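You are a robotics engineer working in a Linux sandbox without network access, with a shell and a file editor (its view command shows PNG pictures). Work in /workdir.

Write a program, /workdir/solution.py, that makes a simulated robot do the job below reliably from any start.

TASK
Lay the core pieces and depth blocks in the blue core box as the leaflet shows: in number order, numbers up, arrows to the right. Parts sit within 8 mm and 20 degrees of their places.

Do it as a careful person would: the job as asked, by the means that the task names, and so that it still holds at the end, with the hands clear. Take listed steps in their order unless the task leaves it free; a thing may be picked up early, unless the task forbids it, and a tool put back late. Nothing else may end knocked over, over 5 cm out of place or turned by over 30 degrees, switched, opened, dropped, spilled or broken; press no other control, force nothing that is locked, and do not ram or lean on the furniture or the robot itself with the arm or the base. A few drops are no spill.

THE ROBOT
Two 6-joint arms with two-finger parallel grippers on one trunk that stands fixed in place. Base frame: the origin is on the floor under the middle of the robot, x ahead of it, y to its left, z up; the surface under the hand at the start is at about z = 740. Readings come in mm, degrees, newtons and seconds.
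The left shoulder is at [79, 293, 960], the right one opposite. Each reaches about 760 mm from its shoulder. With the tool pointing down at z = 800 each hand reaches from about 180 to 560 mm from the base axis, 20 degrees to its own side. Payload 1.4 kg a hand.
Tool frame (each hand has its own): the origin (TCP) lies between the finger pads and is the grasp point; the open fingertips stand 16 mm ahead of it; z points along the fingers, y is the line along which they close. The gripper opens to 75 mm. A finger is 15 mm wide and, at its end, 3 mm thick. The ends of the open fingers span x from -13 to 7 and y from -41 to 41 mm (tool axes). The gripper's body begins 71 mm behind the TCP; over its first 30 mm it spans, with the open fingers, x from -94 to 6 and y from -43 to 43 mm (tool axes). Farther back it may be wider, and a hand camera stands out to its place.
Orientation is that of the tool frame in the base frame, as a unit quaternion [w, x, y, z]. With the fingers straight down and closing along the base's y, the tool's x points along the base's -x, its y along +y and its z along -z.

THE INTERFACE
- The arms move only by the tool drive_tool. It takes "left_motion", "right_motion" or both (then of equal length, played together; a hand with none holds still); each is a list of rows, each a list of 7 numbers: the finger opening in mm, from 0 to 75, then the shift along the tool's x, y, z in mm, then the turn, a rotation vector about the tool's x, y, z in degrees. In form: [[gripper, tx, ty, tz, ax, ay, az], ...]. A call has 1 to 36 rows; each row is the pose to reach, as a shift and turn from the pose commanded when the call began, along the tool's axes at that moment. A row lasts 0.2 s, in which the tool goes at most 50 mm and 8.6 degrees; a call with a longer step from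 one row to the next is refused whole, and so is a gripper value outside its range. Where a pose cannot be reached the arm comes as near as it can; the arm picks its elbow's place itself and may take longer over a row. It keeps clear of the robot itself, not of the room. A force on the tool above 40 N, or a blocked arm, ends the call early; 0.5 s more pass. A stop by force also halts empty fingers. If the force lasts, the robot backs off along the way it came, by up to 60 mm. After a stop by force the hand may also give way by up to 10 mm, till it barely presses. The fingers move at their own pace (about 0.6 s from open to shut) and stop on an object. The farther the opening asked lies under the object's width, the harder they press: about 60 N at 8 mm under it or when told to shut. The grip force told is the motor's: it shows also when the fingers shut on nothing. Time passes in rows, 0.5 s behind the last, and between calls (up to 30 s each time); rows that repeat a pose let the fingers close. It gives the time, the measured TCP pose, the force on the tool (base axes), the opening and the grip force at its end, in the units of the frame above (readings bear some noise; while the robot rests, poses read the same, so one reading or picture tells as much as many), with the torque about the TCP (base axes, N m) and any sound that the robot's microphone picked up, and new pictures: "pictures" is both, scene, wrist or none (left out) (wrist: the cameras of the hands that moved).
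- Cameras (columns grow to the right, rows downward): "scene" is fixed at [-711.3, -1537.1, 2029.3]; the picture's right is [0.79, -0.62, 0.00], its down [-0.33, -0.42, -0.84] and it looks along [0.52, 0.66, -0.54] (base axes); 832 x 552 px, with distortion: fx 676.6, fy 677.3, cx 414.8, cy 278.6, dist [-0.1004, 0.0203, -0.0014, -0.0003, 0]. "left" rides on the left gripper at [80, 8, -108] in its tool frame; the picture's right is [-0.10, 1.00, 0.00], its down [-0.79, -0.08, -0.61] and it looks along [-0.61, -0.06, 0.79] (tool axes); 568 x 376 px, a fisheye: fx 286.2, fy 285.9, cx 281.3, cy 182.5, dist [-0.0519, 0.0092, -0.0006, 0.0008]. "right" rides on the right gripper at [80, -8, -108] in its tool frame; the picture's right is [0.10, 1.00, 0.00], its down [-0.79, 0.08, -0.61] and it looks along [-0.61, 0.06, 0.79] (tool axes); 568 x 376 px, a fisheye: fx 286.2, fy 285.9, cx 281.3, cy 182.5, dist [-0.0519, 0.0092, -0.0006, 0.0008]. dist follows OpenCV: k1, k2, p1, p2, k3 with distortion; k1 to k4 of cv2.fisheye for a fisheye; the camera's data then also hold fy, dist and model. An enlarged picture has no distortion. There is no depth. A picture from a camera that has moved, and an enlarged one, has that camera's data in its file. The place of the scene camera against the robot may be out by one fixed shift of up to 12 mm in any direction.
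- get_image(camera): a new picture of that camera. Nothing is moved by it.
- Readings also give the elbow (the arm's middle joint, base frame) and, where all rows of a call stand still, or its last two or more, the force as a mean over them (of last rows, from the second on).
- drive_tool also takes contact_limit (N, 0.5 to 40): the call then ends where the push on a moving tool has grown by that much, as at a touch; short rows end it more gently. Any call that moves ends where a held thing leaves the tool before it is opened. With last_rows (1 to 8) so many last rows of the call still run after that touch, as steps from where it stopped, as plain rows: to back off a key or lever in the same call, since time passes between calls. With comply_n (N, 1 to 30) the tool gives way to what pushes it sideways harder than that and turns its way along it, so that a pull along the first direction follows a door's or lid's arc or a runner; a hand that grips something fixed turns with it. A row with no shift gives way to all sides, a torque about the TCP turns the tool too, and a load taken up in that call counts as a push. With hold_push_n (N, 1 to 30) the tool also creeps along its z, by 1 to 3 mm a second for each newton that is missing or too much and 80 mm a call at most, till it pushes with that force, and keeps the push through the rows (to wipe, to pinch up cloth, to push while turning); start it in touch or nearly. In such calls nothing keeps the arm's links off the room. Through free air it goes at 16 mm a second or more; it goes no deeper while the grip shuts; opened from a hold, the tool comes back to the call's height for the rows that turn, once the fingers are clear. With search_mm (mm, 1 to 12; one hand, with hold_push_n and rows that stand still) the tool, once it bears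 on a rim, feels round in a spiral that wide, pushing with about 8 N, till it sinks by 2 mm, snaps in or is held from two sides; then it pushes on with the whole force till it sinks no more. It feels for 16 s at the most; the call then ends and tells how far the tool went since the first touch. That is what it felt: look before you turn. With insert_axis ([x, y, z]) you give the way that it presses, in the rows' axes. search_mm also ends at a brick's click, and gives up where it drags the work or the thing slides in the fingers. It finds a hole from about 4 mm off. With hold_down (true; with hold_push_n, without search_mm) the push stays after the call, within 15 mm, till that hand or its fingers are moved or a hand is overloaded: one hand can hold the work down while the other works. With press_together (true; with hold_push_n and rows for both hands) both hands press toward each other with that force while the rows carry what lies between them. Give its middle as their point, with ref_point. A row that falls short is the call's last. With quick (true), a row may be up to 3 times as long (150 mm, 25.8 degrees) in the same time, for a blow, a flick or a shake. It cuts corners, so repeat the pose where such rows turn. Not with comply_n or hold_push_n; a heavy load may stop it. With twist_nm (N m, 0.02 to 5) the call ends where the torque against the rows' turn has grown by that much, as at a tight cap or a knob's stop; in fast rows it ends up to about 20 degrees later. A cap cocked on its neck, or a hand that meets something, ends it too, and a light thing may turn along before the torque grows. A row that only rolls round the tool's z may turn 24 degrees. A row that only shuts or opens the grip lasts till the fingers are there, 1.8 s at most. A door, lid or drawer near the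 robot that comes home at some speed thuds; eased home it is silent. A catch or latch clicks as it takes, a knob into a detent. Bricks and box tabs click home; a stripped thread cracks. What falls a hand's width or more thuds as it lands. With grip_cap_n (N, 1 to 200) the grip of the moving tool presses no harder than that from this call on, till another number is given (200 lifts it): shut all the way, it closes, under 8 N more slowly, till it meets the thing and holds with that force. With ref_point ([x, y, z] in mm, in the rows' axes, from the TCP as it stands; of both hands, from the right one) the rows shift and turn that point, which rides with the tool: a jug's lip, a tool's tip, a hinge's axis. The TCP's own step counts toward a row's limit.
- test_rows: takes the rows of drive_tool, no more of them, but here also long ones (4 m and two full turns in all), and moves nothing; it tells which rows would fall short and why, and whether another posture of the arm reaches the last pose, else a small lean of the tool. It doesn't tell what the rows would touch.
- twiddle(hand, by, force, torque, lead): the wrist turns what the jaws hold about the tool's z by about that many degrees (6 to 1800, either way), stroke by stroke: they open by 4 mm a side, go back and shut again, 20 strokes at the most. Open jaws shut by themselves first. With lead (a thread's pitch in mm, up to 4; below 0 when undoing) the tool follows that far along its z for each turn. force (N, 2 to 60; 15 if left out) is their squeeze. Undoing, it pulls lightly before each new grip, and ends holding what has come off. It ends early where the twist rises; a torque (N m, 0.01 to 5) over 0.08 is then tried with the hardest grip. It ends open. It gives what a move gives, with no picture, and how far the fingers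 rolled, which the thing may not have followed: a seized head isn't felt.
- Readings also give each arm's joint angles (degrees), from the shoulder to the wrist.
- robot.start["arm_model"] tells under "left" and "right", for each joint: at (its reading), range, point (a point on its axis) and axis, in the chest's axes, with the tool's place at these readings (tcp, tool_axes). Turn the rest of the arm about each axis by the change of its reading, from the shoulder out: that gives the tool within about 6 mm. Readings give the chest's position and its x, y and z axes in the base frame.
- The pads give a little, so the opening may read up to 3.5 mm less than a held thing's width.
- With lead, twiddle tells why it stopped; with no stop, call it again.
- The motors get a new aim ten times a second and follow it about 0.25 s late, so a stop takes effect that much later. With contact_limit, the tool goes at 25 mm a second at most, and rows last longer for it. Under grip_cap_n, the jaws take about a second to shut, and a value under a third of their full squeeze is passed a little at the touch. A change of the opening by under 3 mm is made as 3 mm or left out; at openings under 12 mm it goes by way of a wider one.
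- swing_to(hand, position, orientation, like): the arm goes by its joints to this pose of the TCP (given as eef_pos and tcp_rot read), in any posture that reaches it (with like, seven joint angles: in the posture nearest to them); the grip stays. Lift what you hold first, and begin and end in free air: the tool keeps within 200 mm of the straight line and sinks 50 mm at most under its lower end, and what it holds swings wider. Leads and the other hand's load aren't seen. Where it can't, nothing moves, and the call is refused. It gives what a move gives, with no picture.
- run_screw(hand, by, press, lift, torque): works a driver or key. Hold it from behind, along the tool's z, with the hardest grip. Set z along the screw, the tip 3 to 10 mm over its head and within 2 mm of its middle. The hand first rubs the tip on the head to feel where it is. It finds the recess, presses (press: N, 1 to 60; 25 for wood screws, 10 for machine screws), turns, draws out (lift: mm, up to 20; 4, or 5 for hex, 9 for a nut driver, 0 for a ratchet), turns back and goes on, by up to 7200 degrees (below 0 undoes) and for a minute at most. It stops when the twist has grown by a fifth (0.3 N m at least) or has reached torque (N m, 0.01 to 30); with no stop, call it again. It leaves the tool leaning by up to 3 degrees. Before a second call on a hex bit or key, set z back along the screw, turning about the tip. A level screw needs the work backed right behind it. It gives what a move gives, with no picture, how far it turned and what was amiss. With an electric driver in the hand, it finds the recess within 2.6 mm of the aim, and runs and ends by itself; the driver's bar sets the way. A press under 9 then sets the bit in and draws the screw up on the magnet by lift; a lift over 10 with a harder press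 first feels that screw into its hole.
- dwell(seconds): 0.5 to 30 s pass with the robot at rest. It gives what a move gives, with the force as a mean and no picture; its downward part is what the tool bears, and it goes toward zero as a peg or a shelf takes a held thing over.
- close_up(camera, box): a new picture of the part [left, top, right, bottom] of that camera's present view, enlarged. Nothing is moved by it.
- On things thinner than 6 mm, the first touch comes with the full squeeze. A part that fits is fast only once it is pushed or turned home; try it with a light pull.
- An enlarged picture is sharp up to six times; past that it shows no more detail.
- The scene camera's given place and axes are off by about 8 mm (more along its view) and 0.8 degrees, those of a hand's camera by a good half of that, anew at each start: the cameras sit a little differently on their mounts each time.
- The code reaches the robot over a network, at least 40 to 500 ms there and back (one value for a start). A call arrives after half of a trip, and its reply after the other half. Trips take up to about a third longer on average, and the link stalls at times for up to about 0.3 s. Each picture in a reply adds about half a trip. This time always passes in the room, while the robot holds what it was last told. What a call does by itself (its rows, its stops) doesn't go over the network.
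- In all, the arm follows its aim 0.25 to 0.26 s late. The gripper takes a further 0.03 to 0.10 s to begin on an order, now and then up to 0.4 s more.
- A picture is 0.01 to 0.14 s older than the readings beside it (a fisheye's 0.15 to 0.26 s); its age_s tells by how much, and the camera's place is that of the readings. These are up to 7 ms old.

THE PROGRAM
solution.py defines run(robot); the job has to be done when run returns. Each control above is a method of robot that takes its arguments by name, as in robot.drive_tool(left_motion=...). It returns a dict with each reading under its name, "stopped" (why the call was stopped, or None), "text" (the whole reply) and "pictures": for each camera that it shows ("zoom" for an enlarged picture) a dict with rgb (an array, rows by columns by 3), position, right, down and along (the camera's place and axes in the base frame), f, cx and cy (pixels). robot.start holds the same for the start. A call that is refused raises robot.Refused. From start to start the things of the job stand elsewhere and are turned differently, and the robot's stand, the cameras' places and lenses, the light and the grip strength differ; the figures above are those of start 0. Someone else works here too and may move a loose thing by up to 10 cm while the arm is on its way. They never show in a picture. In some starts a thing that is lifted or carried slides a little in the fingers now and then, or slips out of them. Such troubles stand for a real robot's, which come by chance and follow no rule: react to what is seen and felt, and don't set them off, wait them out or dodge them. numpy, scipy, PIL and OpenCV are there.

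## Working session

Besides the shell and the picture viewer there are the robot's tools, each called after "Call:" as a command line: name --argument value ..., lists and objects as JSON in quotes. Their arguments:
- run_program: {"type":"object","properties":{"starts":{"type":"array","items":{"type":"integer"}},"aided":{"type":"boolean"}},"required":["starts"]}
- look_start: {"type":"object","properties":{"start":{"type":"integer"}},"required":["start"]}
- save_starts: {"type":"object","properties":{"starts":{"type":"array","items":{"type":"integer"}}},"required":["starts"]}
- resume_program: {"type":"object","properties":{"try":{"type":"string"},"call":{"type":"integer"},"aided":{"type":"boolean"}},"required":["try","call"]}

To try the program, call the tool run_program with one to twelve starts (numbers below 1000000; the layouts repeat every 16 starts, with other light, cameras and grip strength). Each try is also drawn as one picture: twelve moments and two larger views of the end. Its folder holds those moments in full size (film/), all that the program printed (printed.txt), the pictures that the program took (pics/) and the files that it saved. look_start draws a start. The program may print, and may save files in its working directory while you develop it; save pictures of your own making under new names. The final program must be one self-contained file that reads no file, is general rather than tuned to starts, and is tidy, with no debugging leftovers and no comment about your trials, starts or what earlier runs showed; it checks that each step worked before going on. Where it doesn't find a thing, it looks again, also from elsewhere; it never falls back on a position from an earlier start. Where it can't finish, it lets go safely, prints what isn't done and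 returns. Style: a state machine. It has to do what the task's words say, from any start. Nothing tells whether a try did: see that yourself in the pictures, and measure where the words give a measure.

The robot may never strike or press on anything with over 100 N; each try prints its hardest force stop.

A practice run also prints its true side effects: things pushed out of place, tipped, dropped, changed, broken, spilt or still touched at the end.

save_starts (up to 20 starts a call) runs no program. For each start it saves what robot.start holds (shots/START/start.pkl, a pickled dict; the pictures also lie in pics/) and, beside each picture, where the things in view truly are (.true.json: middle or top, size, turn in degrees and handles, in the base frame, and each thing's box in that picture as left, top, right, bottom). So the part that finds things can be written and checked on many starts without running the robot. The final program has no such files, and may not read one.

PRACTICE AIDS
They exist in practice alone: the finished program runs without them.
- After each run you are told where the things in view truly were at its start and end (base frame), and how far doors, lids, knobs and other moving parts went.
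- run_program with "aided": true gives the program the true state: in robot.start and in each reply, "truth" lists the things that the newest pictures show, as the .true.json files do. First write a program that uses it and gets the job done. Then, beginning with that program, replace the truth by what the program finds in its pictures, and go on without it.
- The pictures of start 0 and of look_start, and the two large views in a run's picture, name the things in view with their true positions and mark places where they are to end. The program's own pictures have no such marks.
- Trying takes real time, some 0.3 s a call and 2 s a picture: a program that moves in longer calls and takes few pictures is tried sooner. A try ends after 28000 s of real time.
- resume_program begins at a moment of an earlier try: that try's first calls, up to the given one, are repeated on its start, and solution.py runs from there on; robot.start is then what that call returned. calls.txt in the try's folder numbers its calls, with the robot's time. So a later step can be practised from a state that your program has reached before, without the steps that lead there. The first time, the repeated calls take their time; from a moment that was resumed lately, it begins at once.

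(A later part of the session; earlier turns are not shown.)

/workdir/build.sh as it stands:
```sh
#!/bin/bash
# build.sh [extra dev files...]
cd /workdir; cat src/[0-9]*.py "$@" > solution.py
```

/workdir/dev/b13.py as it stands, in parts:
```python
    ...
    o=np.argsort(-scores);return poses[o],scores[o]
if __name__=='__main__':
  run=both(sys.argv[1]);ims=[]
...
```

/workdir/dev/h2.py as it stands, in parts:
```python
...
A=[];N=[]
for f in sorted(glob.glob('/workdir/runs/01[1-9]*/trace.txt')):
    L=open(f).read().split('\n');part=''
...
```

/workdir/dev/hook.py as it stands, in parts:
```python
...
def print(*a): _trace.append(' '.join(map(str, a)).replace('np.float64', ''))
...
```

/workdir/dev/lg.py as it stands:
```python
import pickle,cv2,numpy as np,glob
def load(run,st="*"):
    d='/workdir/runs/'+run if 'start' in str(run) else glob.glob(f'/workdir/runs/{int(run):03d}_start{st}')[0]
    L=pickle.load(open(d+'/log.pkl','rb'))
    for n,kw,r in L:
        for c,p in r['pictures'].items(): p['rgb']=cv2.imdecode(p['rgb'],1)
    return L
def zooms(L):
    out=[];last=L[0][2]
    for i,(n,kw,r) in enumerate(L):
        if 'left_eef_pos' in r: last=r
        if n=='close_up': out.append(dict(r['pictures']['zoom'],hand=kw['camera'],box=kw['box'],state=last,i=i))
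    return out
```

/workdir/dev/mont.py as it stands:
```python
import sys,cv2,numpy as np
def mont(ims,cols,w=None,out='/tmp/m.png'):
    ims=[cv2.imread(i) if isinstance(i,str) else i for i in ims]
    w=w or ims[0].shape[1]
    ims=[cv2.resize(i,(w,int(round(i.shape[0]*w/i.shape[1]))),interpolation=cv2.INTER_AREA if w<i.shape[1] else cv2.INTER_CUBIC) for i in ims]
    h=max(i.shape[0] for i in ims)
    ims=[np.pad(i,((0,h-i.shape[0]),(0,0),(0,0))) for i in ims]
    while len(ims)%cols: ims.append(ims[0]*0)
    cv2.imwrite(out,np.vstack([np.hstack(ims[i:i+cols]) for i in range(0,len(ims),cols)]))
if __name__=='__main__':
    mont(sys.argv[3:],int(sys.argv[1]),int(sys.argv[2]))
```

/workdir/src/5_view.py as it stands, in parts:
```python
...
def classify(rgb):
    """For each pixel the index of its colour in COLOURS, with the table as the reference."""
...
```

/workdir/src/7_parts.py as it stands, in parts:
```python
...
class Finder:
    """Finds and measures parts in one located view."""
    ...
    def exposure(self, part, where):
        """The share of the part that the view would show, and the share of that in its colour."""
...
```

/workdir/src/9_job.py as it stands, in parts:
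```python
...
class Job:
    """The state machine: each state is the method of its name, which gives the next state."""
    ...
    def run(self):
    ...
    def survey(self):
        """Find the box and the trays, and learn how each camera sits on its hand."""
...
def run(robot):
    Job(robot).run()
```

View /tmp/m.png

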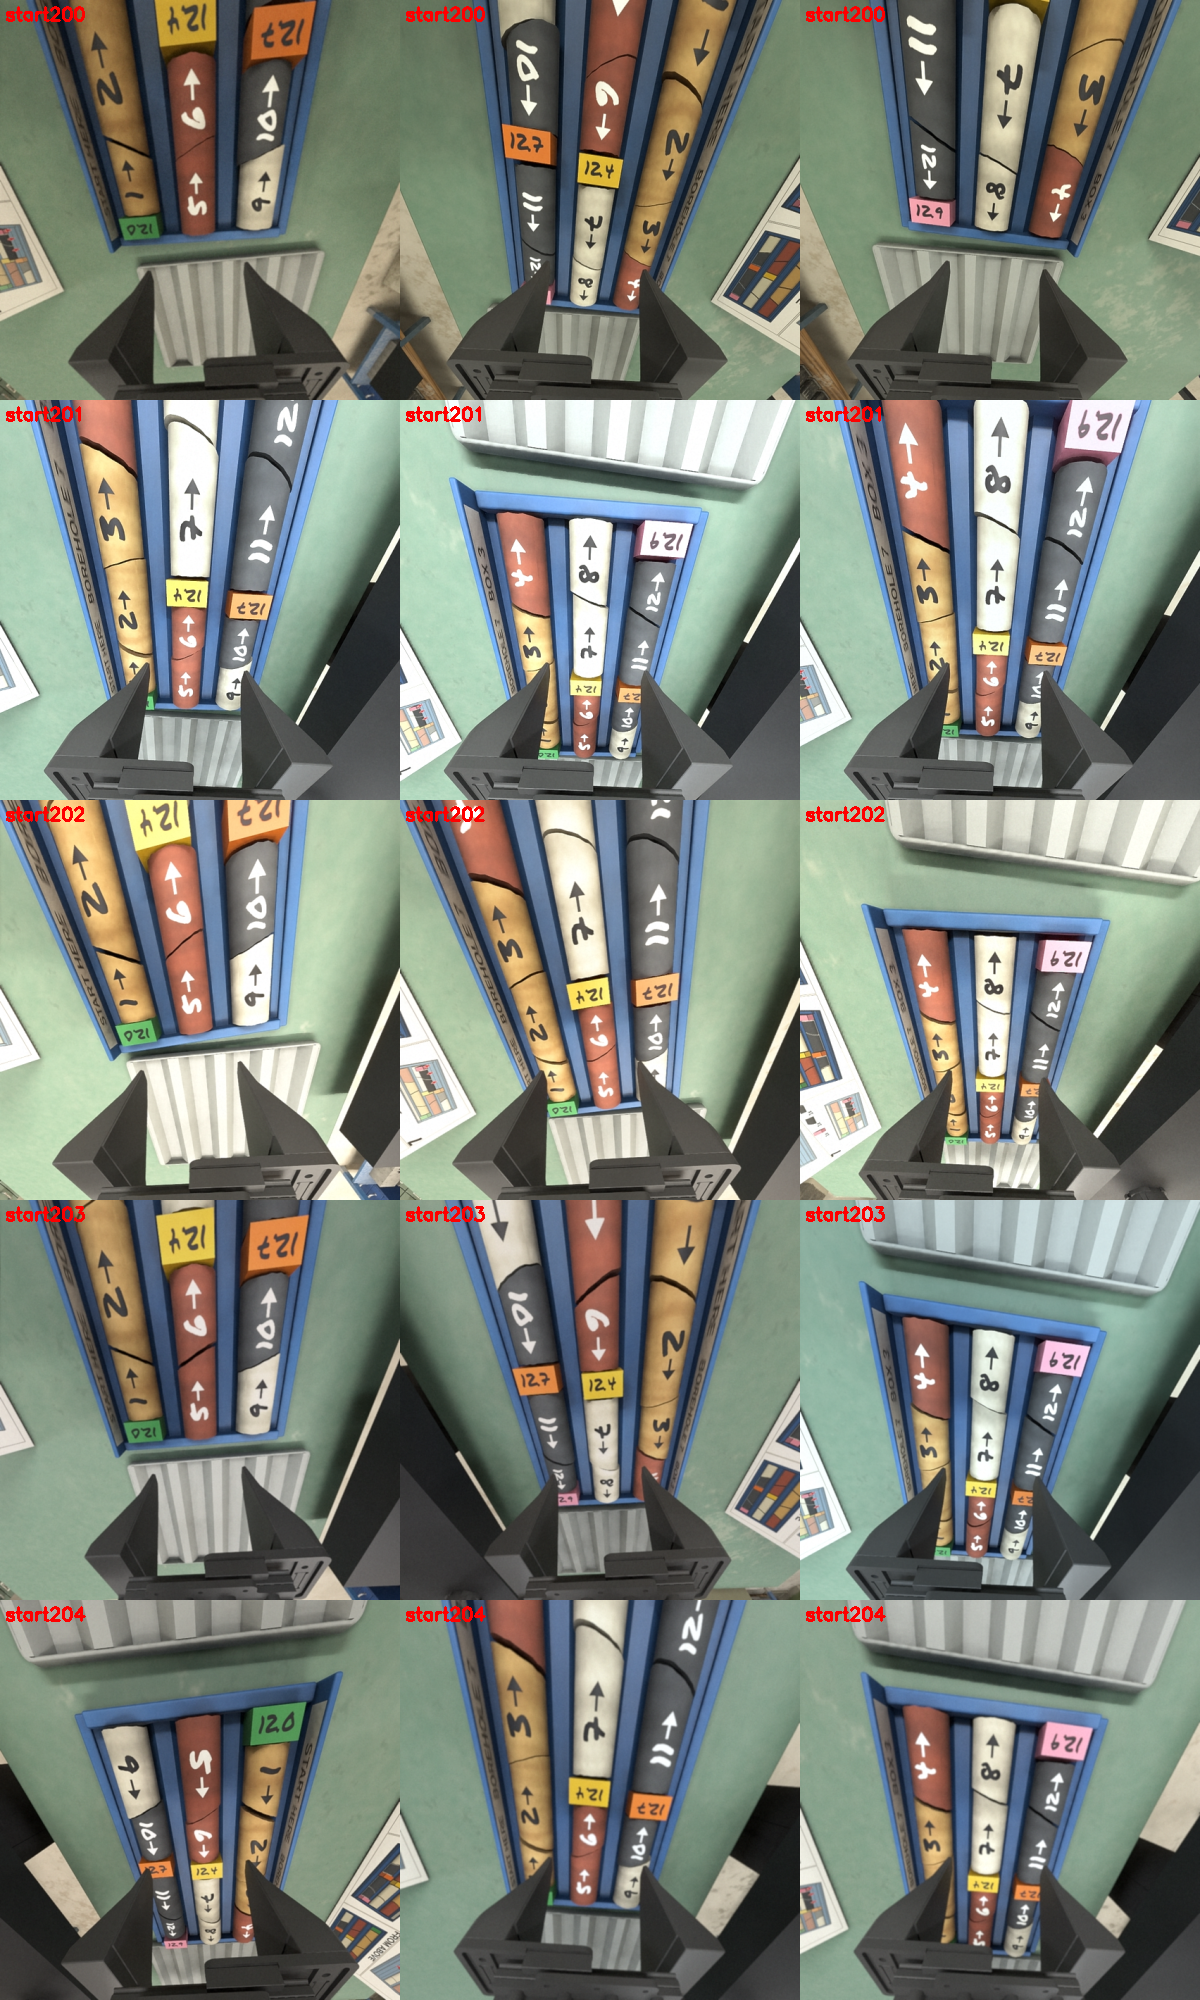

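Call:
run_program --starts '[205,206,207,208,209,210]' --aided false

```text
start 205: the program ran to its end; ended at 5432 s after 812 calls; force stops 0; side effects: none; picture: runs/024_start205/film.png
truly, at the start (base frame, mm): core box middle [362.0, 4.0, 770.0], turned -90.0 degrees; green depth block middle [306.0, 267.0, 766.0], turned -90.0 degrees; sandstone core piece middle [374.0, -292.0, 765.0], turned -90.0 degrees; sandstone core piece middle [442.0, 381.0, 765.0], turned 90.0 degrees; sandstone core piece middle [238.0, -404.0, 765.0], turned -90.0 degrees; mudstone core piece middle [238.0, 387.0, 765.0], turned -90.0 degrees; mudstone core piece middle [442.0, -398.0, 765.0], turned 90.0 degrees; mudstone core piece middle [374.0, 272.0, 765.0], turned -90.0 degrees; yellow depth block middle [306.0, -287.0, 766.0], turned -90.0 degrees; limestone core piece middle [306.0, 380.0, 765.0], turned -90.0 degrees; limestone core piece middle [374.0, -400.0, 765.0], turned -90.0 degrees; limestone core piece middle [236.0, 243.0, 765.0], turned 90.0 degrees; shale core piece middle [442.0, -283.0, 765.0], turned -90.0 degrees; orange depth block middle [374.0, 383.0, 766.0], turned -90.0 degrees; shale core piece middle [238.0, -282.0, 765.0], turned 90.0 degrees; shale core piece middle [442.0, 272.0, 765.0], turned -90.0 degrees
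truly, at the end (base frame, mm): core box middle [363.0, 4.0, 770.0], turned -90.0 degrees; green depth block middle [434.0, 158.0, 770.0], turned -90.0 degrees; sandstone core piece middle [435.0, 111.0, 769.0], turned -90.0 degrees; sandstone core piece middle [433.0, 38.0, 769.0], turned -90.0 degrees; sandstone core piece middle [433.0, -44.0, 769.0], turned -90.0 degrees; mudstone core piece middle [432.0, -117.0, 769.0], turned -90.0 degrees; mudstone core piece middle [365.0, 125.0, 769.0], turned -90.0 degrees; mudstone core piece middle [365.0, 60.0, 769.0], turned -91.0 degrees; yellow depth block middle [366.0, 14.0, 770.0], turned -91.0 degrees; limestone core piece middle [306.0, 380.0, 765.0], turned -90.0 degrees; limestone core piece middle [363.0, -122.0, 769.0], turned -90.0 degrees; limestone core piece middle [236.0, 243.0, 765.0], turned 90.0 degrees; shale core piece middle [298.0, 72.0, 769.0], turned -90.0 degrees; orange depth block middle [297.0, 24.0, 770.0], turned -90.0 degrees; shale core piece middle [296.0, -38.0, 769.0], turned -90.0 degrees; shale core piece middle [297.0, -100.0, 769.0], turned -91.0 degrees
Not in place: core piece 7, core piece 9

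start 206: the program ran to its end; ended at 772 s after 289 calls; force stops 0; side effects: none; picture: runs/024_start206/film.png
truly, at the start (base frame, mm): core box middle [418.0, -14.0, 770.0], turned -87.0 degrees; green depth block middle [356.0, 267.0, 766.0], turned -90.0 degrees; sandstone core piece middle [424.0, -292.0, 765.0], turned -90.0 degrees; sandstone core piece middle [492.0, 381.0, 765.0], turned 90.0 degrees; sandstone core piece middle [288.0, -404.0, 765.0], turned -90.0 degrees; mudstone core piece middle [288.0, 387.0, 765.0], turned -90.0 degrees; mudstone core piece middle [492.0, -398.0, 765.0], turned 90.0 degrees; mudstone core piece middle [424.0, 272.0, 765.0], turned -90.0 degrees; yellow depth block middle [356.0, -287.0, 766.0], turned -90.0 degrees; limestone core piece middle [356.0, 380.0, 765.0], turned -90.0 degrees; limestone core piece middle [424.0, -400.0, 765.0], turned -90.0 degrees; limestone core piece middle [288.0, 271.0, 765.0], turned 90.0 degrees; shale core piece middle [492.0, -283.0, 765.0], turned -90.0 degrees; orange depth block middle [424.0, 383.0, 766.0], turned -90.0 degrees; shale core piece middle [288.0, -282.0, 765.0], turned 90.0 degrees; shale core piece middle [492.0, 272.0, 765.0], turned -90.0 degrees
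truly, at the end (base frame, mm): core box middle [419.0, -14.0, 770.0], turned -86.0 degrees; green depth block middle [479.0, 143.0, 770.0], turned -87.0 degrees; sandstone core piece middle [483.0, 96.0, 769.0], turned -87.0 degrees; sandstone core piece middle [486.0, 23.0, 769.0], turned -87.0 degrees; sandstone core piece middle [494.0, -58.0, 769.0], turned -86.0 degrees; mudstone core piece middle [497.0, -130.0, 769.0], turned -87.0 degrees; mudstone core piece middle [416.0, 107.0, 769.0], turned -87.0 degrees; mudstone core piece middle [416.0, 43.0, 769.0], turned -86.0 degrees; yellow depth block middle [422.0, -3.0, 770.0], turned -86.0 degrees; limestone core piece middle [423.0, -69.0, 769.0], turned -87.0 degrees; limestone core piece middle [431.0, -141.0, 769.0], turned -87.0 degrees; limestone core piece middle [344.0, 105.0, 769.0], turned -87.0 degrees; shale core piece middle [352.0, 48.0, 769.0], turned -87.0 degrees; orange depth block middle [352.0, -1.0, 770.0], turned -87.0 degrees; shale core piece middle [359.0, -61.0, 769.0], turned -86.0 degrees; shale core piece middle [357.0, -122.0, 769.0], turned -87.0 degrees
All parts lie in the box as the leaflet shows.

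start 207: the program ran to its end; ended at 984 s after 377 calls; force stops 0; side effects: none; picture: runs/024_start207/film.png
truly, at the start (base frame, mm): core box middle [453.0, -59.0, 770.0], turned -88.0 degrees; green depth block middle [406.0, 217.0, 766.0], turned -90.0 degrees; sandstone core piece middle [474.0, -342.0, 765.0], turned -90.0 degrees; sandstone core piece middle [542.0, 331.0, 765.0], turned 90.0 degrees; sandstone core piece middle [338.0, -454.0, 765.0], turned -90.0 degrees; mudstone core piece middle [338.0, 337.0, 765.0], turned -90.0 degrees; mudstone core piece middle [542.0, -448.0, 765.0], turned 90.0 degrees; mudstone core piece middle [474.0, 222.0, 765.0], turned -90.0 degrees; yellow depth block middle [406.0, -337.0, 766.0], turned -90.0 degrees; limestone core piece middle [406.0, 330.0, 765.0], turned -90.0 degrees; limestone core piece middle [474.0, -450.0, 765.0], turned -90.0 degrees; limestone core piece middle [338.0, 221.0, 765.0], turned 90.0 degrees; shale core piece middle [542.0, -333.0, 765.0], turned -90.0 degrees; orange depth block middle [474.0, 333.0, 766.0], turned -90.0 degrees; shale core piece middle [338.0, -332.0, 765.0], turned 90.0 degrees; shale core piece middle [542.0, 222.0, 765.0], turned -90.0 degrees
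truly, at the end (base frame, mm): core box middle [454.0, -59.0, 770.0], turned -88.0 degrees; green depth block middle [519.0, 96.0, 770.0], turned -88.0 degrees; sandstone core piece middle [523.0, 47.0, 769.0], turned -87.0 degrees; sandstone core piece middle [526.0, -22.0, 769.0], turned -88.0 degrees; sandstone core piece middle [528.0, -104.0, 769.0], turned -88.0 degrees; mudstone core piece middle [530.0, -174.0, 769.0], turned -88.0 degrees; mudstone core piece middle [453.0, 62.0, 769.0], turned -88.0 degrees; mudstone core piece middle [454.0, -2.0, 769.0], turned -88.0 degrees; yellow depth block middle [457.0, -48.0, 770.0], turned -87.0 degrees; limestone core piece middle [460.0, -111.0, 769.0], turned -88.0 degrees; limestone core piece middle [461.0, -184.0, 769.0], turned -88.0 degrees; limestone core piece middle [383.0, 63.0, 769.0], turned -88.0 degrees; shale core piece middle [388.0, 6.0, 769.0], turned -88.0 degrees; orange depth block middle [389.0, -40.0, 770.0], turned -88.0 degrees; shale core piece middle [391.0, -103.0, 769.0], turned -87.0 degrees; shale core piece middle [393.0, -165.0, 769.0], turned -88.0 degrees
The core piece 7 slipped out of the hand.
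The core piece 10 slipped out of the hand.
All parts lie in the box as the leaflet shows.

start 208: the program ran to its end; ended at 1330 s after 409 calls; force stops 0; side effects: none; picture: runs/024_start208/film.png
truly, at the start (base frame, mm): core box middle [453.0, -58.0, 770.0], turned -87.0 degrees; green depth block middle [406.0, 217.0, 766.0], turned -90.0 degrees; sandstone core piece middle [474.0, -342.0, 765.0], turned -90.0 degrees; sandstone core piece middle [542.0, 331.0, 765.0], turned 90.0 degrees; sandstone core piece middle [338.0, -454.0, 765.0], turned -90.0 degrees; mudstone core piece middle [338.0, 337.0, 765.0], turned -90.0 degrees; mudstone core piece middle [542.0, -448.0, 765.0], turned 90.0 degrees; mudstone core piece middle [474.0, 222.0, 765.0], turned -90.0 degrees; yellow depth block middle [406.0, -337.0, 766.0], turned -90.0 degrees; limestone core piece middle [406.0, 330.0, 765.0], turned -90.0 degrees; limestone core piece middle [474.0, -450.0, 765.0], turned -90.0 degrees; limestone core piece middle [338.0, 221.0, 765.0], turned 90.0 degrees; shale core piece middle [542.0, -333.0, 765.0], turned -90.0 degrees; orange depth block middle [474.0, 333.0, 766.0], turned -90.0 degrees; shale core piece middle [338.0, -332.0, 765.0], turned 90.0 degrees; shale core piece middle [542.0, 222.0, 765.0], turned -90.0 degrees
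truly, at the end (base frame, mm): core box middle [454.0, -58.0, 770.0], turned -87.0 degrees; green depth block middle [516.0, 100.0, 770.0], turned -85.0 degrees; sandstone core piece middle [519.0, 50.0, 769.0], turned -87.0 degrees; sandstone core piece middle [524.0, -21.0, 769.0], turned -88.0 degrees; sandstone core piece middle [527.0, -103.0, 769.0], turned -87.0 degrees; mudstone core piece middle [529.0, -175.0, 769.0], turned -87.0 degrees; mudstone core piece middle [451.0, 63.0, 769.0], turned -87.0 degrees; mudstone core piece middle [454.0, 1.0, 769.0], turned -87.0 degrees; yellow depth block middle [457.0, -48.0, 770.0], turned -87.0 degrees; limestone core piece middle [460.0, -112.0, 769.0], turned -87.0 degrees; limestone core piece middle [463.0, -184.0, 769.0], turned -87.0 degrees; limestone core piece middle [381.0, 62.0, 769.0], turned -87.0 degrees; shale core piece middle [386.0, 4.0, 769.0], turned -87.0 degrees; orange depth block middle [387.0, -42.0, 770.0], turned -87.0 degrees; shale core piece middle [391.0, -104.0, 769.0], turned -87.0 degrees; shale core piece middle [393.0, -166.0, 769.0], turned -87.0 degrees
The core piece 4 slipped out of the hand.
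The core piece 4 slipped out of the hand.
The core piece 12 slipped out of the hand.
All parts lie in the box as the leaflet shows.

start 209: the program ran to its end; ended at 900 s after 336 calls; force stops 0; side effects: none; picture: runs/024_start209/film.png
truly, at the start (base frame, mm): core box middle [391.0, -50.0, 770.0], turned -91.0 degrees; green depth block middle [306.0, 217.0, 766.0], turned -90.0 degrees; sandstone core piece middle [374.0, -342.0, 765.0], turned -90.0 degrees; sandstone core piece middle [442.0, 331.0, 765.0], turned 90.0 degrees; sandstone core piece middle [238.0, -454.0, 765.0], turned -90.0 degrees; mudstone core piece middle [238.0, 337.0, 765.0], turned -90.0 degrees; mudstone core piece middle [442.0, -448.0, 765.0], turned 90.0 degrees; mudstone core piece middle [374.0, 222.0, 765.0], turned -90.0 degrees; yellow depth block middle [306.0, -337.0, 766.0], turned -90.0 degrees; limestone core piece middle [306.0, 330.0, 765.0], turned -90.0 degrees; limestone core piece middle [374.0, -450.0, 765.0], turned -90.0 degrees; limestone core piece middle [238.0, 221.0, 765.0], turned 90.0 degrees; shale core piece middle [442.0, -333.0, 765.0], turned -90.0 degrees; orange depth block middle [374.0, 333.0, 766.0], turned -90.0 degrees; shale core piece middle [238.0, -332.0, 765.0], turned 90.0 degrees; shale core piece middle [442.0, 222.0, 765.0], turned -90.0 degrees
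truly, at the end (base frame, mm): core box middle [392.0, -50.0, 770.0], turned -90.0 degrees; green depth block middle [463.0, 101.0, 770.0], turned -91.0 degrees; sandstone core piece middle [463.0, 53.0, 769.0], turned -90.0 degrees; sandstone core piece middle [462.0, -18.0, 769.0], turned -91.0 degrees; sandstone core piece middle [463.0, -100.0, 769.0], turned -90.0 degrees; mudstone core piece middle [463.0, -170.0, 769.0], turned -90.0 degrees; mudstone core piece middle [396.0, 71.0, 769.0], turned -90.0 degrees; mudstone core piece middle [394.0, 7.0, 769.0], turned -91.0 degrees; yellow depth block middle [396.0, -40.0, 770.0], turned -91.0 degrees; limestone core piece middle [392.0, -104.0, 769.0], turned -90.0 degrees; limestone core piece middle [395.0, -177.0, 769.0], turned -90.0 degrees; limestone core piece middle [327.0, 74.0, 769.0], turned -90.0 degrees; shale core piece middle [330.0, 17.0, 769.0], turned -90.0 degrees; orange depth block middle [326.0, -30.0, 770.0], turned -90.0 degrees; shale core piece middle [328.0, -91.0, 769.0], turned -90.0 degrees; shale core piece middle [327.0, -153.0, 769.0], turned -90.0 degrees
The core piece 1 slipped out of the hand.
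All parts lie in the box as the leaflet shows.

start 210: the program ran to its end; ended at 1120 s after 371 calls; force stops 0; side effects: none; picture: runs/024_start210/film.png
truly, at the start (base frame, mm): core box middle [466.0, 94.0, 770.0], turned -86.0 degrees; green depth block middle [406.0, 367.0, 766.0], turned -90.0 degrees; sandstone core piece middle [474.0, -192.0, 765.0], turned -90.0 degrees; sandstone core piece middle [542.0, 481.0, 765.0], turned 90.0 degrees; sandstone core piece middle [339.0, -315.0, 765.0], turned 85.0 degrees; mudstone core piece middle [338.0, 487.0, 765.0], turned -90.0 degrees; mudstone core piece middle [542.0, -298.0, 765.0], turned 90.0 degrees; mudstone core piece middle [474.0, 372.0, 765.0], turned -90.0 degrees; yellow depth block middle [406.0, -231.0, 766.0], turned 180.0 degrees; limestone core piece middle [406.0, 480.0, 765.0], turned -90.0 degrees; limestone core piece middle [474.0, -300.0, 765.0], turned -90.0 degrees; limestone core piece middle [338.0, 371.0, 765.0], turned 90.0 degrees; shale core piece middle [542.0, -183.0, 765.0], turned -90.0 degrees; orange depth block middle [474.0, 483.0, 766.0], turned -90.0 degrees; shale core piece middle [338.0, -182.0, 765.0], turned 90.0 degrees; shale core piece middle [542.0, 372.0, 765.0], turned -90.0 degrees
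truly, at the end (base frame, mm): core box middle [468.0, 94.0, 770.0], turned -86.0 degrees; green depth block middle [528.0, 251.0, 770.0], turned -87.0 degrees; sandstone core piece middle [532.0, 203.0, 769.0], turned -87.0 degrees; sandstone core piece middle [535.0, 134.0, 769.0], turned -87.0 degrees; sandstone core piece middle [541.0, 51.0, 769.0], turned -86.0 degrees; mudstone core piece middle [547.0, -23.0, 769.0], turned -86.0 degrees; mudstone core piece middle [462.0, 213.0, 769.0], turned -86.0 degrees; mudstone core piece middle [466.0, 151.0, 769.0], turned -87.0 degrees; yellow depth block middle [469.0, 105.0, 770.0], turned -87.0 degrees; limestone core piece middle [472.0, 40.0, 769.0], turned -86.0 degrees; limestone core piece middle [479.0, -33.0, 769.0], turned -86.0 degrees; limestone core piece middle [393.0, 214.0, 769.0], turned -87.0 degrees; shale core piece middle [399.0, 155.0, 769.0], turned -87.0 degrees; orange depth block middle [401.0, 108.0, 770.0], turned -86.0 degrees; shale core piece middle [406.0, 46.0, 769.0], turned -86.0 degrees; shale core piece middle [407.0, -15.0, 769.0], turned -86.0 degrees
All parts lie in the box as the leaflet shows.
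```

```bash
cd /workdir; head -40 runs/024_start205/calls.txt | cut -c1-110; ls runs/024_start205/pics | wc -l; ls runs/024_start205/pics | head -40 | tr '\n' ' '; cat runs/024_start205/pics/$(ls runs/024_start205/pics | grep zoom.json | head -1); cat dev/hook.py | head -70
```

```text
1 5.5 s drive_tool
2 9.0 s drive_tool
3 9.1 s close_up
4 12.2 s drive_tool
5 12.3 s close_up
6 12.6 s close_up
7 17.4 s drive_tool
8 17.5 s close_up
9 24.3 s drive_tool
10 24.4 s close_up
11 29.2 s drive_tool
12 29.3 s close_up
13 34.4 s drive_tool
14 40.6 s drive_tool
15 40.7 s close_up
16 43.3 s drive_tool
17 43.5 s close_up
18 43.9 s close_up
19 48.5 s drive_tool
20 48.6 s close_up
21 56.0 s drive_tool
22 56.1 s close_up
23 61.9 s drive_tool
24 62.0 s close_up
25 69.0 s drive_tool
26 74.6 s drive_tool
27 74.8 s close_up
28 107.3 s drive_tool
29 107.4 s close_up
30 111.8 s drive_tool
31 118.5 s drive_tool
32 118.6 s close_up
33 151.7 s drive_tool
34 151.9 s close_up
35 187.8 s drive_tool
36 192.0 s drive_tool
37 192.2 s close_up
38 194.8 s drive_tool
39 195.0 s close_up
40 198.9 s drive_tool
590
000_left.json 000_left.png 000_right.json 000_right.png 000_scene.json 000_scene.png 004_zoom.json 004_zoom.png 007_zoom.json 007_zoom.png 008_zoom.json 008_zoom.png 011_zoom.json 011_zoom.png 014_zoom.json 014_zoom.png 016_zoom.json 016_zoom.png 022_zoom.json 022_zoom.png 024_zoom.json 024_zoom.png 025_zoom.json 025_zoom.png 028_zoom.json 028_zoom.png 031_zoom.json 031_zoom.png 034_zoom.json 034_zoom.png 039_zoom.json 039_zoom.png 042_zoom.json 042_zoom.png 046_zoom.json 046_zoom.png 049_zoom.json 049_zoom.png 053_zoom.json 053_zoom.png {"position": [295.6, 69.7, 1087.9], "right": [0.1143, 0.9893, -0.0903], "down": [0.6483, -0.0054, 0.7615], "along": [0.7528, -0.1456, -0.6419], "f": 253.6, "cx":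 277.3, "cy": 405.0, "age_s": 0.197}

# ===== development hook
import pickle, time, traceback
np.set_printoptions(suppress=True, precision=1, linewidth=200)
STOP_AT = None
HACK = None
MAX_CALLS = 1000
_print = print; _trace = []
def print(*a): _trace.append(' '.join(map(str, a)).replace('np.float64', ''))
class Rec:
    def __init__(s, robot): s._r = robot; s.start = robot.start; s.log = [('start', {}, robot.start)]; s.Refused = robot.Refused; s.t = 0; s.notes = []
    def __getattr__(s, n):
        def f(**kw):
            r = getattr(s._r, n)(**kw); s.log.append((n, kw, r)); s.t = r.get('time', s.t)
            if r.get('stopped'): print('   STOPPED', len(s.log) - 1, r['stopped'])
            return r
        return f
    def save(s):
        out = []
        for n, kw, r in s.log:
            r = dict(r); r['pictures'] = {c: {k: (cv2.imencode('.png', v, [cv2.IMWRITE_PNG_COMPRESSION, 3])[1] if k == 'rgb' else v) for k, v in p.items()} for c, p in (r.get('pictures') or {}).items()}
            out.append((n, kw, r))
        pickle.dump(out, open('log.pkl', 'wb')); pickle.dump(s.notes, open('notes.pkl', 'wb'))
def desc(p):
    if p.pose is None: return p.mark + ':?'
    T = p.pose
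    return '%s:%s y%.0f r%.0f p%.0f%s' % (p.mark, T[:3, 3].round(1), np.degrees(np.arctan2(T[1, 0], T[0, 0])), np.degrees(np.arctan2(T[2, 1], T[2, 2])), np.degrees(np.arcsin(T[2, 0])), ('' if p.holder else ' LOOSE') + ' GUESS' * int(p.guessed))
def instrument(job, rec):
    look = job.look; conclude = job.site.conclude; last = {}
    def conclude2(view, fit): last['fit'] = fit; return conclude(view, fit)
    job.site.conclude = conclude2
    def look2(arm, wanted=None):
        before = {p: p.pose for p in job.parts}; t = time.process_time(); bx = job.site.box.pose; d0 = set(job.doubted)
        rec.notes.append((len(rec.log), arm.side, job.site.state.copy(), job.site.covariance.copy(), [job.site.holders.index(h) for h in job.site.placed], [(p.rest, None if p.holder is None else job.site.holders.index(p.holder)) for p in job.parts], (job.parts.index(job.part), job.move.grip) if job.holding else None, None if wanted is None else job.parts.index(wanted), [p.guessed for p in job.parts]))
        v = look(arm, wanted)
        ch = ['DOUBT ' + p.mark for p in job.doubted - d0] + ([] if v or not job.located else ['NOT SEEN'])
        for p in job.parts:
            if job.holding and p is job.part: continue
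            if (before[p] is None) != (p.pose is None) or (p.pose is not None and (norm(difference(p.pose, before[p])[:3]) > 3 or norm(difference(p.pose, before[p])[3:]) > 8)): ch.append(desc(p))
        print('   look', len(rec.log) - 1, arm.side, ('FAILED' if not job.located else 'ASTRAY' if job.astray else '') + str(np.round(list(last['fit'].shares.values()), 2).tolist()), last['fit'].state[43:46], '%.1fs' % (time.process_time() - t), 'BOX MOVED %s' % difference(job.site.box.pose, bx) if norm(difference(job.site.box.pose, bx)) > 2 else '', '; '.join(ch))
        return v
    job.look = look2
    for st in State:
        if st is State.DONE: continue
        def wrap(st, f):
            def g():
                if STOP_AT and STOP_AT(job, st) or len(rec.log) > MAX_CALLS: return State.DONE
                t = time.process_time(); g0 = job.move.grip if job.move else None
                nxt = f(); m = job.move; info = ''
                if nxt is State.APPROACH or st is State.DIVERT:
                    T = job.part.pose @ m.grip; U = m.target @ m.grip
                    info = '%s | %s cost %.1f %s -> %s r%.0f tool z %s -> %s' % (desc(job.part), m.arm.side, m.cost, 'HOME' if m.final else 'relay', m.target[:3, 3].round(0), roll_of(m.target), (T[:3, 2] * 57.3).round(0)[:2], (U[:3, 2] * 57.3).round(0)[:2])
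                elif st is State.GRASP: info = 'gap %.1f grip change %s F %s' % (m.arm.gap, twist(inv(g0) @ m.grip), m.arm.reply[m.arm.side + '_wrist_force'])
                elif st is State.CARRY and nxt is State.LOWER: info = 'gap %.1f grip change %s berth %s' % (m.arm.gap, twist(inv(g0) @ m.grip), np.array([(inv(m.target) @ b)[0, 3] for b in (job.berth.entry, job.berth.passage)]))
                elif nxt is State.RELEASE: info = 'miss %s F %s' % (twist(inv(job.berth.final) @ m.arm.tool @ inv(m.grip)), m.arm.reply[m.arm.side + '_wrist_force'])
                elif st is State.RELEASE: info = desc(job.part) + ('' if job.part.pose is None else ' off %s' % (job.offset(job.part) if m.final else twist(inv(m.target) @ job.part.pose)))
                if info or not (st is State.APPROACH and nxt is State.GRASP or st is State.CHOOSE): print('%d t=%.0f %s>%s %s (%.1fs)' % (len(rec.log) - 1, rec.t, st.name, nxt.name, info, time.process_time() - t))
                return nxt
            return g
        setattr(job, st.name.lower(), wrap(st, getattr(job, st.name.lower())))
def run(robot):
    rec = Rec(robot); job = Job(rec)
    if HACK: HACK(job)
    instrument(job, rec)
    try: job.run()
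    except Exception: print(traceback.format_exc()); _print(traceback.format_exc()[-900:])
    for p in job.parts: print(desc(p), '' if p.pose is None else job.offset(p))
    print([(h.pose[:2, 3], round(np.degrees(np.arctan2(h.pose[1, 0], h.pose[0, 0])), 1)) for h in job.site.found]); print([a.error for a in job.arms])
    open('trace.txt', 'w').write('\n'.join(_trace) + '\n')
```

```bash
cd /workdir/dev; cat > b16.py <<'E'
from dv import *
fs=sorted(glob.glob(f'../runs/{sys.argv[1]}/pics/*_zoom.png'));ims=[]
pal=np.array([(60,110,60),(160,80,20),(130,130,130),(60,160,210),(50,50,150),(255,255,255),(40,40,40),(0,255,0),(0,255,255),(0,128,255),(255,150,255)],np.uint8)
for i in map(int,sys.argv[2:]):
    im=cv2.imread(fs[i]);lab=classify(im[...,::-1]);a=np.hstack([im,pal[lab]]);cv2.putText(a,fs[i][-12:-9],(5,25),0,.8,(0,0,255),2);ims.append(cv2.resize(a,None,fx=.7,fy=.7,interpolation=cv2.INTER_AREA))
mont(ims,2)
E
python3 b16.py 024_start205 3 4 5 10 11 12 13 14
```

```text
(no output)
```

View /tmp/m.png

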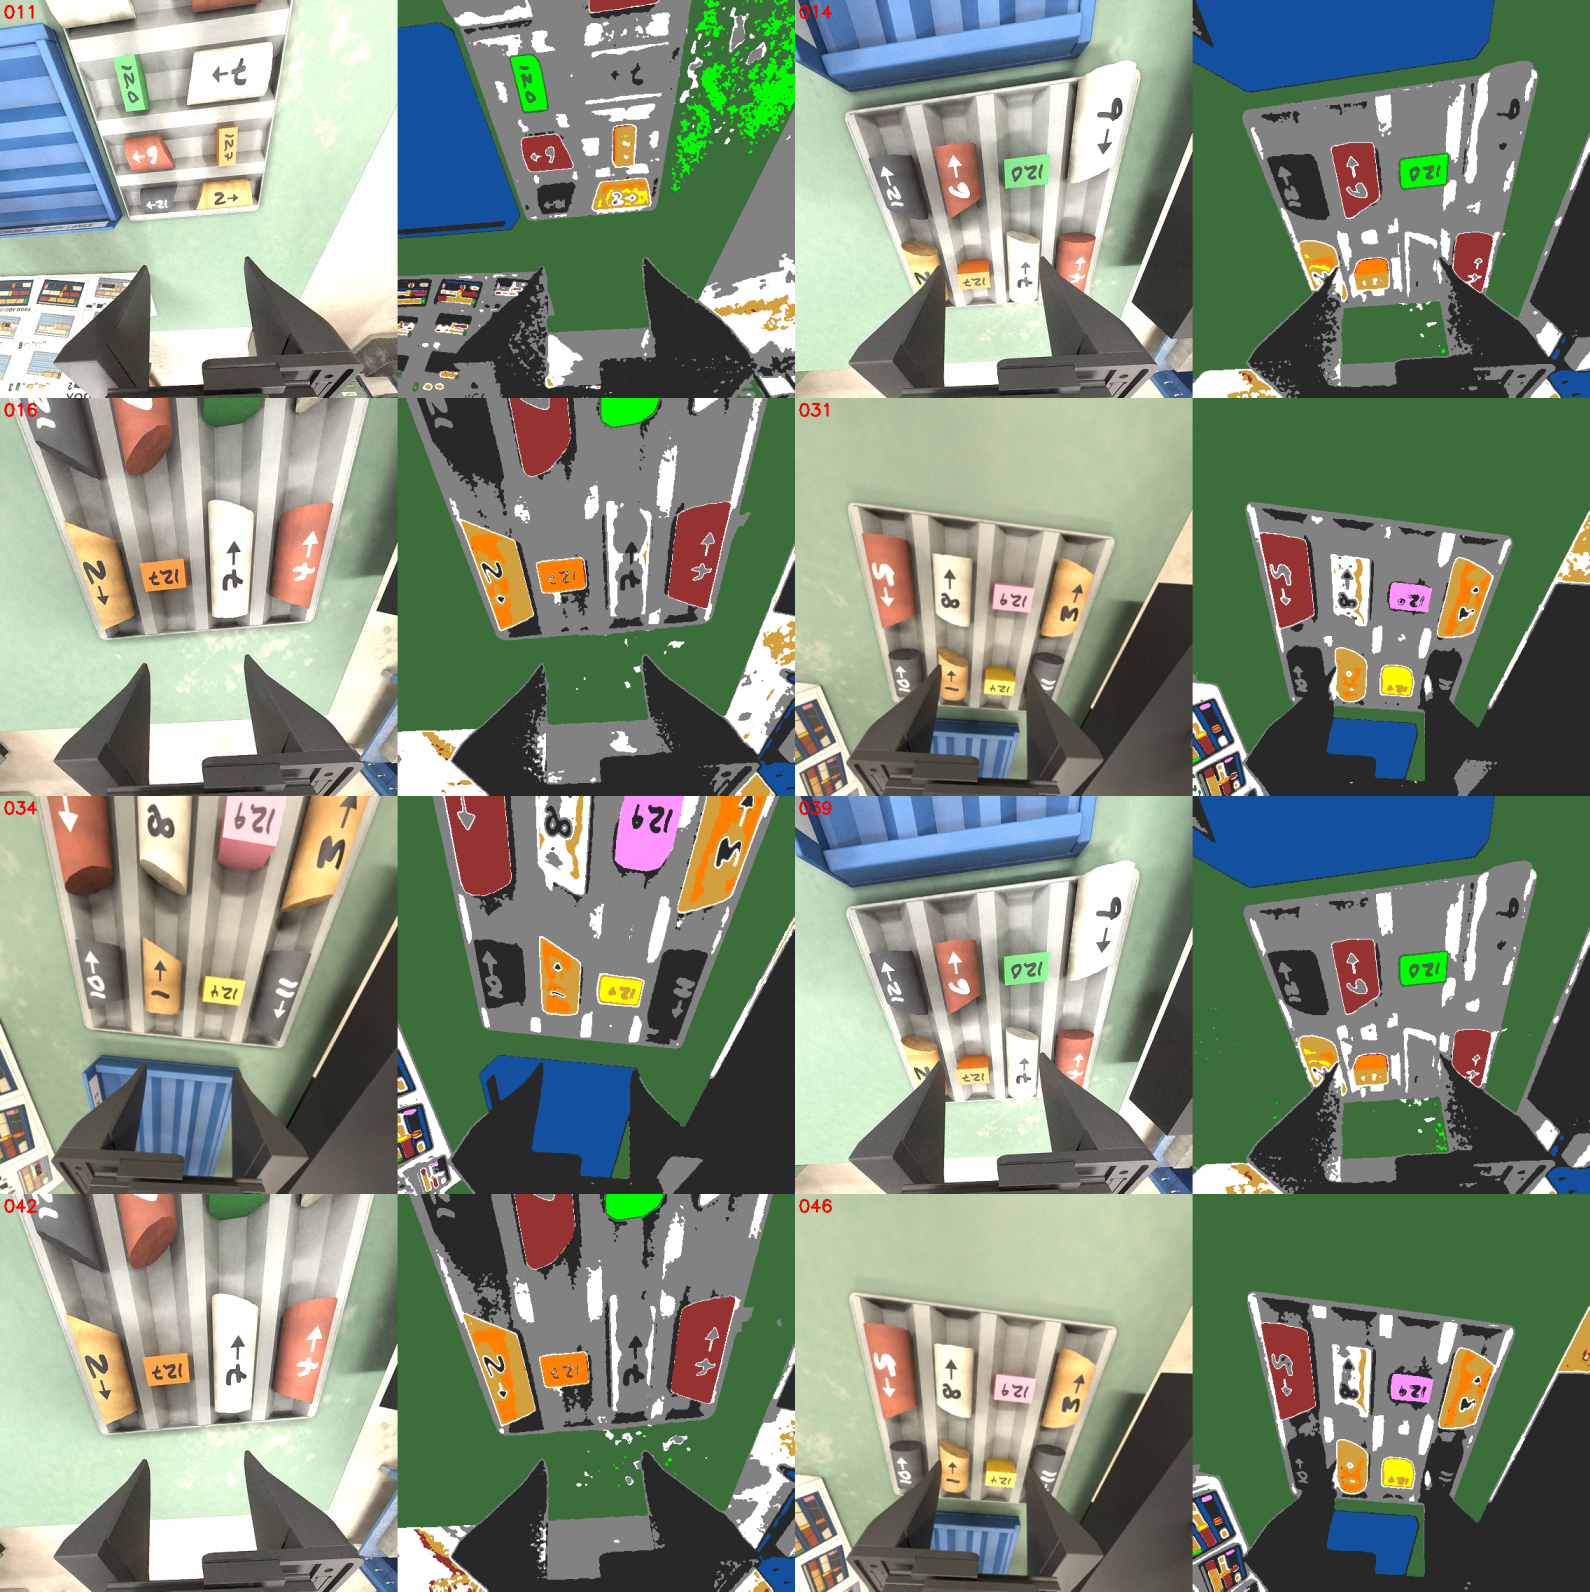

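```bash
cd /workdir/dev; cat > sv.py <<'E'
"""Replay the survey of a run from its saved pictures."""
from dv import *
import os
from multiprocessing import Pool
class R: pass
def replay(run):
    n=int(run.split('start')[1]);r=R();r.start=pickle.load(open('/workdir/shots/%d/start.pkl'%(n%16),'rb'))
    if os.path.exists(f'/workdir/runs/{run}/start.pkl'): r.start=pickle.load(open(f'/workdir/runs/{run}/start.pkl','rb'))
    elif os.path.exists(f'/workdir/runs/{run}/log.pkl'): r.start=pickle.load(open(f'/workdir/runs/{run}/log.pkl','rb'))[0][2]
    elif os.path.exists('/workdir/shots/%d/start.pkl'%n): r.start=pickle.load(open('/workdir/shots/%d/start.pkl'%n,'rb'))
    job=Job(r);fs=sorted(glob.glob(f'/workdir/runs/{run}/pics/*_zoom.png'));views=[]
    def pic(box):
        f=fs.pop(0);d=json.load(open(f[:-3]+'json'));d['rgb']=cv2.imread(f)[...,::-1].copy();return d
    for a in job.arms: a.picture=pic
    job.go_to_see=lambda arms,*a,**k:arms[0]
    tv=job.take_view
    def tv2(arm): v=tv(arm);views.append(v);return v
    job.take_view=tv2
    job.survey();return job,views
def runs(pat='0[12]*'):
    seen={}
    for d in sorted(glob.glob('/workdir/runs/'+pat)):
        b=os.path.basename(d)
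        if b>='013': seen[b.split('start')[1]]=b
    return list(seen.values())
def one(run):
    t=time.time()
    try: job,views=replay(run)
    except Exception as e: return run+' ERR '+repr(e)
    best={}
    for p in job.parts:
        if p.pose is None: continue
        ex=[Finder(v,job.site.found,job.parts).exposure(p,p.pose) for v in views if v in views[3:5]+views[-2:]]
        ex=[c for s,c in ex if s>.6];best[p.mark]=min(ex) if ex else 1
    return '%s n=%d missing %s low %s %.0fs'%(run,len(views),[p.mark for p in job.parts if not p.known],{k:round(float(c),2) for k,c in best.items() if c<.6},time.time()-t)
if __name__=='__main__':
    with Pool(2) as P:
        for l in P.imap(one,runs(*sys.argv[1:])): print(l,flush=True)
E
cd ..; ./build.sh; cd dev; timeout 570 python3 sv.py
```

```text
013_start17 n=13 missing [] low {} 10s
013_start18 n=10 missing [] low {'2': 0.5} 11s
013_start20 n=13 missing [] low {} 8s
014_start21 n=10 missing [] low {} 10s
014_start24 n=10 missing [] low {'3': 0.54} 10s
014_start25 n=11 missing ['9'] low {'7': 0.47, '12.7': 0.45} 10s
017_start26 n=10 missing [] low {'12.7': 0.58} 10s
014_start27 n=10 missing ['9'] low {'12.0': 0.49, '7': 0.41, '12.7': 0.42} 11s
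014_start28 n=10 missing [] low {'12.7': 0.58} 9s
017_start19 n=10 missing ['9'] low {'7': 0.46, '12.7': 0.49} 12s
017_start29 n=10 missing [] low {'1': 0.51, '12.7': 0.58} 11s
017_start30 n=10 missing [] low {'12.0': 0.52, '6': 0.54, '7': 0.38, '8': 0.56, '9': 0.51, '12.7': 0.45} 9s
017_start31 n=10 missing [] low {} 9s
018_start32 n=10 missing [] low {} 8s
018_start38 n=10 missing [] low {'12.7': 0.58} 10s
018_start42 n=10 missing [] low {} 10s
022_start33 n=10 missing [] low {'1': 0.59, '3': 0.55} 10s
022_start39 n=10 missing [] low {'6': 0.6} 11s
019_start44 n=10 missing [] low {'12.7': 0.6} 10s
021_start50 n=10 missing [] low {} 12s
021_start52 n=11 missing ['9'] low {'1': 0.45, '3': 0.54, '7': 0.51} 13s
021_start53 n=10 missing [] low {'12.0': 0.58} 11s
021_start56 n=10 missing [] low {} 11s
021_start57 n=11 missing ['9'] low {'7': 0.33, '12.7': 0.55} 13s
021_start59 n=10 missing ['7', '9'] low {'12.0': 0.51, '12.7': 0.4} 12s
022_start45 n=10 missing [] low {'7': 0.49, '9': 0.56} 13s
022_start51 n=10 missing [] low {'3': 0.57, '12.7': 0.56} 10s
023_start200 n=10 missing [] low {} 9s
023_start201 n=11 missing ['8', '9', '12.9'] low {'1': 0.55, '3': 0.48, '12.4': 0.59, '7': 0.45, '12.7': 0.57} 13s
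023_start202 n=11 missing ['8', '9'] low {'1': 0.54, '12.4': 0.52, '7': 0.18, '12.7': 0.45, '12.9': 0.45} 15s
023_start203 n=10 missing [] low {'12.0': 0.5, '3': 0.58, '7': 0.6, '12.7': 0.41} 12s
023_start204 n=10 missing [] low {'12.7': 0.6} 11s
024_start205 n=10 missing ['7', '9'] low {'1': 0.57, '2': 0.53, '3': 0.58, '12.7': 0.36} 13s
024_start206 n=10 missing [] low {'12.0': 0.49, '6': 0.54, '12.7': 0.45, '12': 0.54} 9s
024_start207 n=10 missing [] low {} 8s
024_start208 n=10 missing [] low {} 9s
024_start209 n=10 missing [] low {} 9s
024_start210 n=10 missing [] low {} 9s
```

Call:
save_starts --starts '[200,201,202,203,204,205,206,207,208,209,210]'

```text
shots/200: start.pkl, pics/000_scene.true.json, pics/000_right.true.json, pics/000_left.true.json
shots/201: start.pkl, pics/000_scene.true.json, pics/000_right.true.json, pics/000_left.true.json
shots/202: start.pkl, pics/000_scene.true.json, pics/000_right.true.json, pics/000_left.true.json
shots/203: start.pkl, pics/000_scene.true.json, pics/000_right.true.json, pics/000_left.true.json
shots/204: start.pkl, pics/000_scene.true.json, pics/000_right.true.json, pics/000_left.true.json
shots/205: start.pkl, pics/000_scene.true.json, pics/000_right.true.json, pics/000_left.true.json
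shots/206: start.pkl, pics/000_scene.true.json, pics/000_right.true.json, pics/000_left.true.json
shots/207: start.pkl, pics/000_scene.true.json, pics/000_right.true.json, pics/000_left.true.json
shots/208: start.pkl, pics/000_scene.true.json, pics/000_right.true.json, pics/000_left.true.json
shots/209: start.pkl, pics/000_scene.true.json, pics/000_right.true.json, pics/000_left.true.json
shots/210: start.pkl, pics/000_scene.true.json, pics/000_right.true.json, pics/000_left.true.json
```

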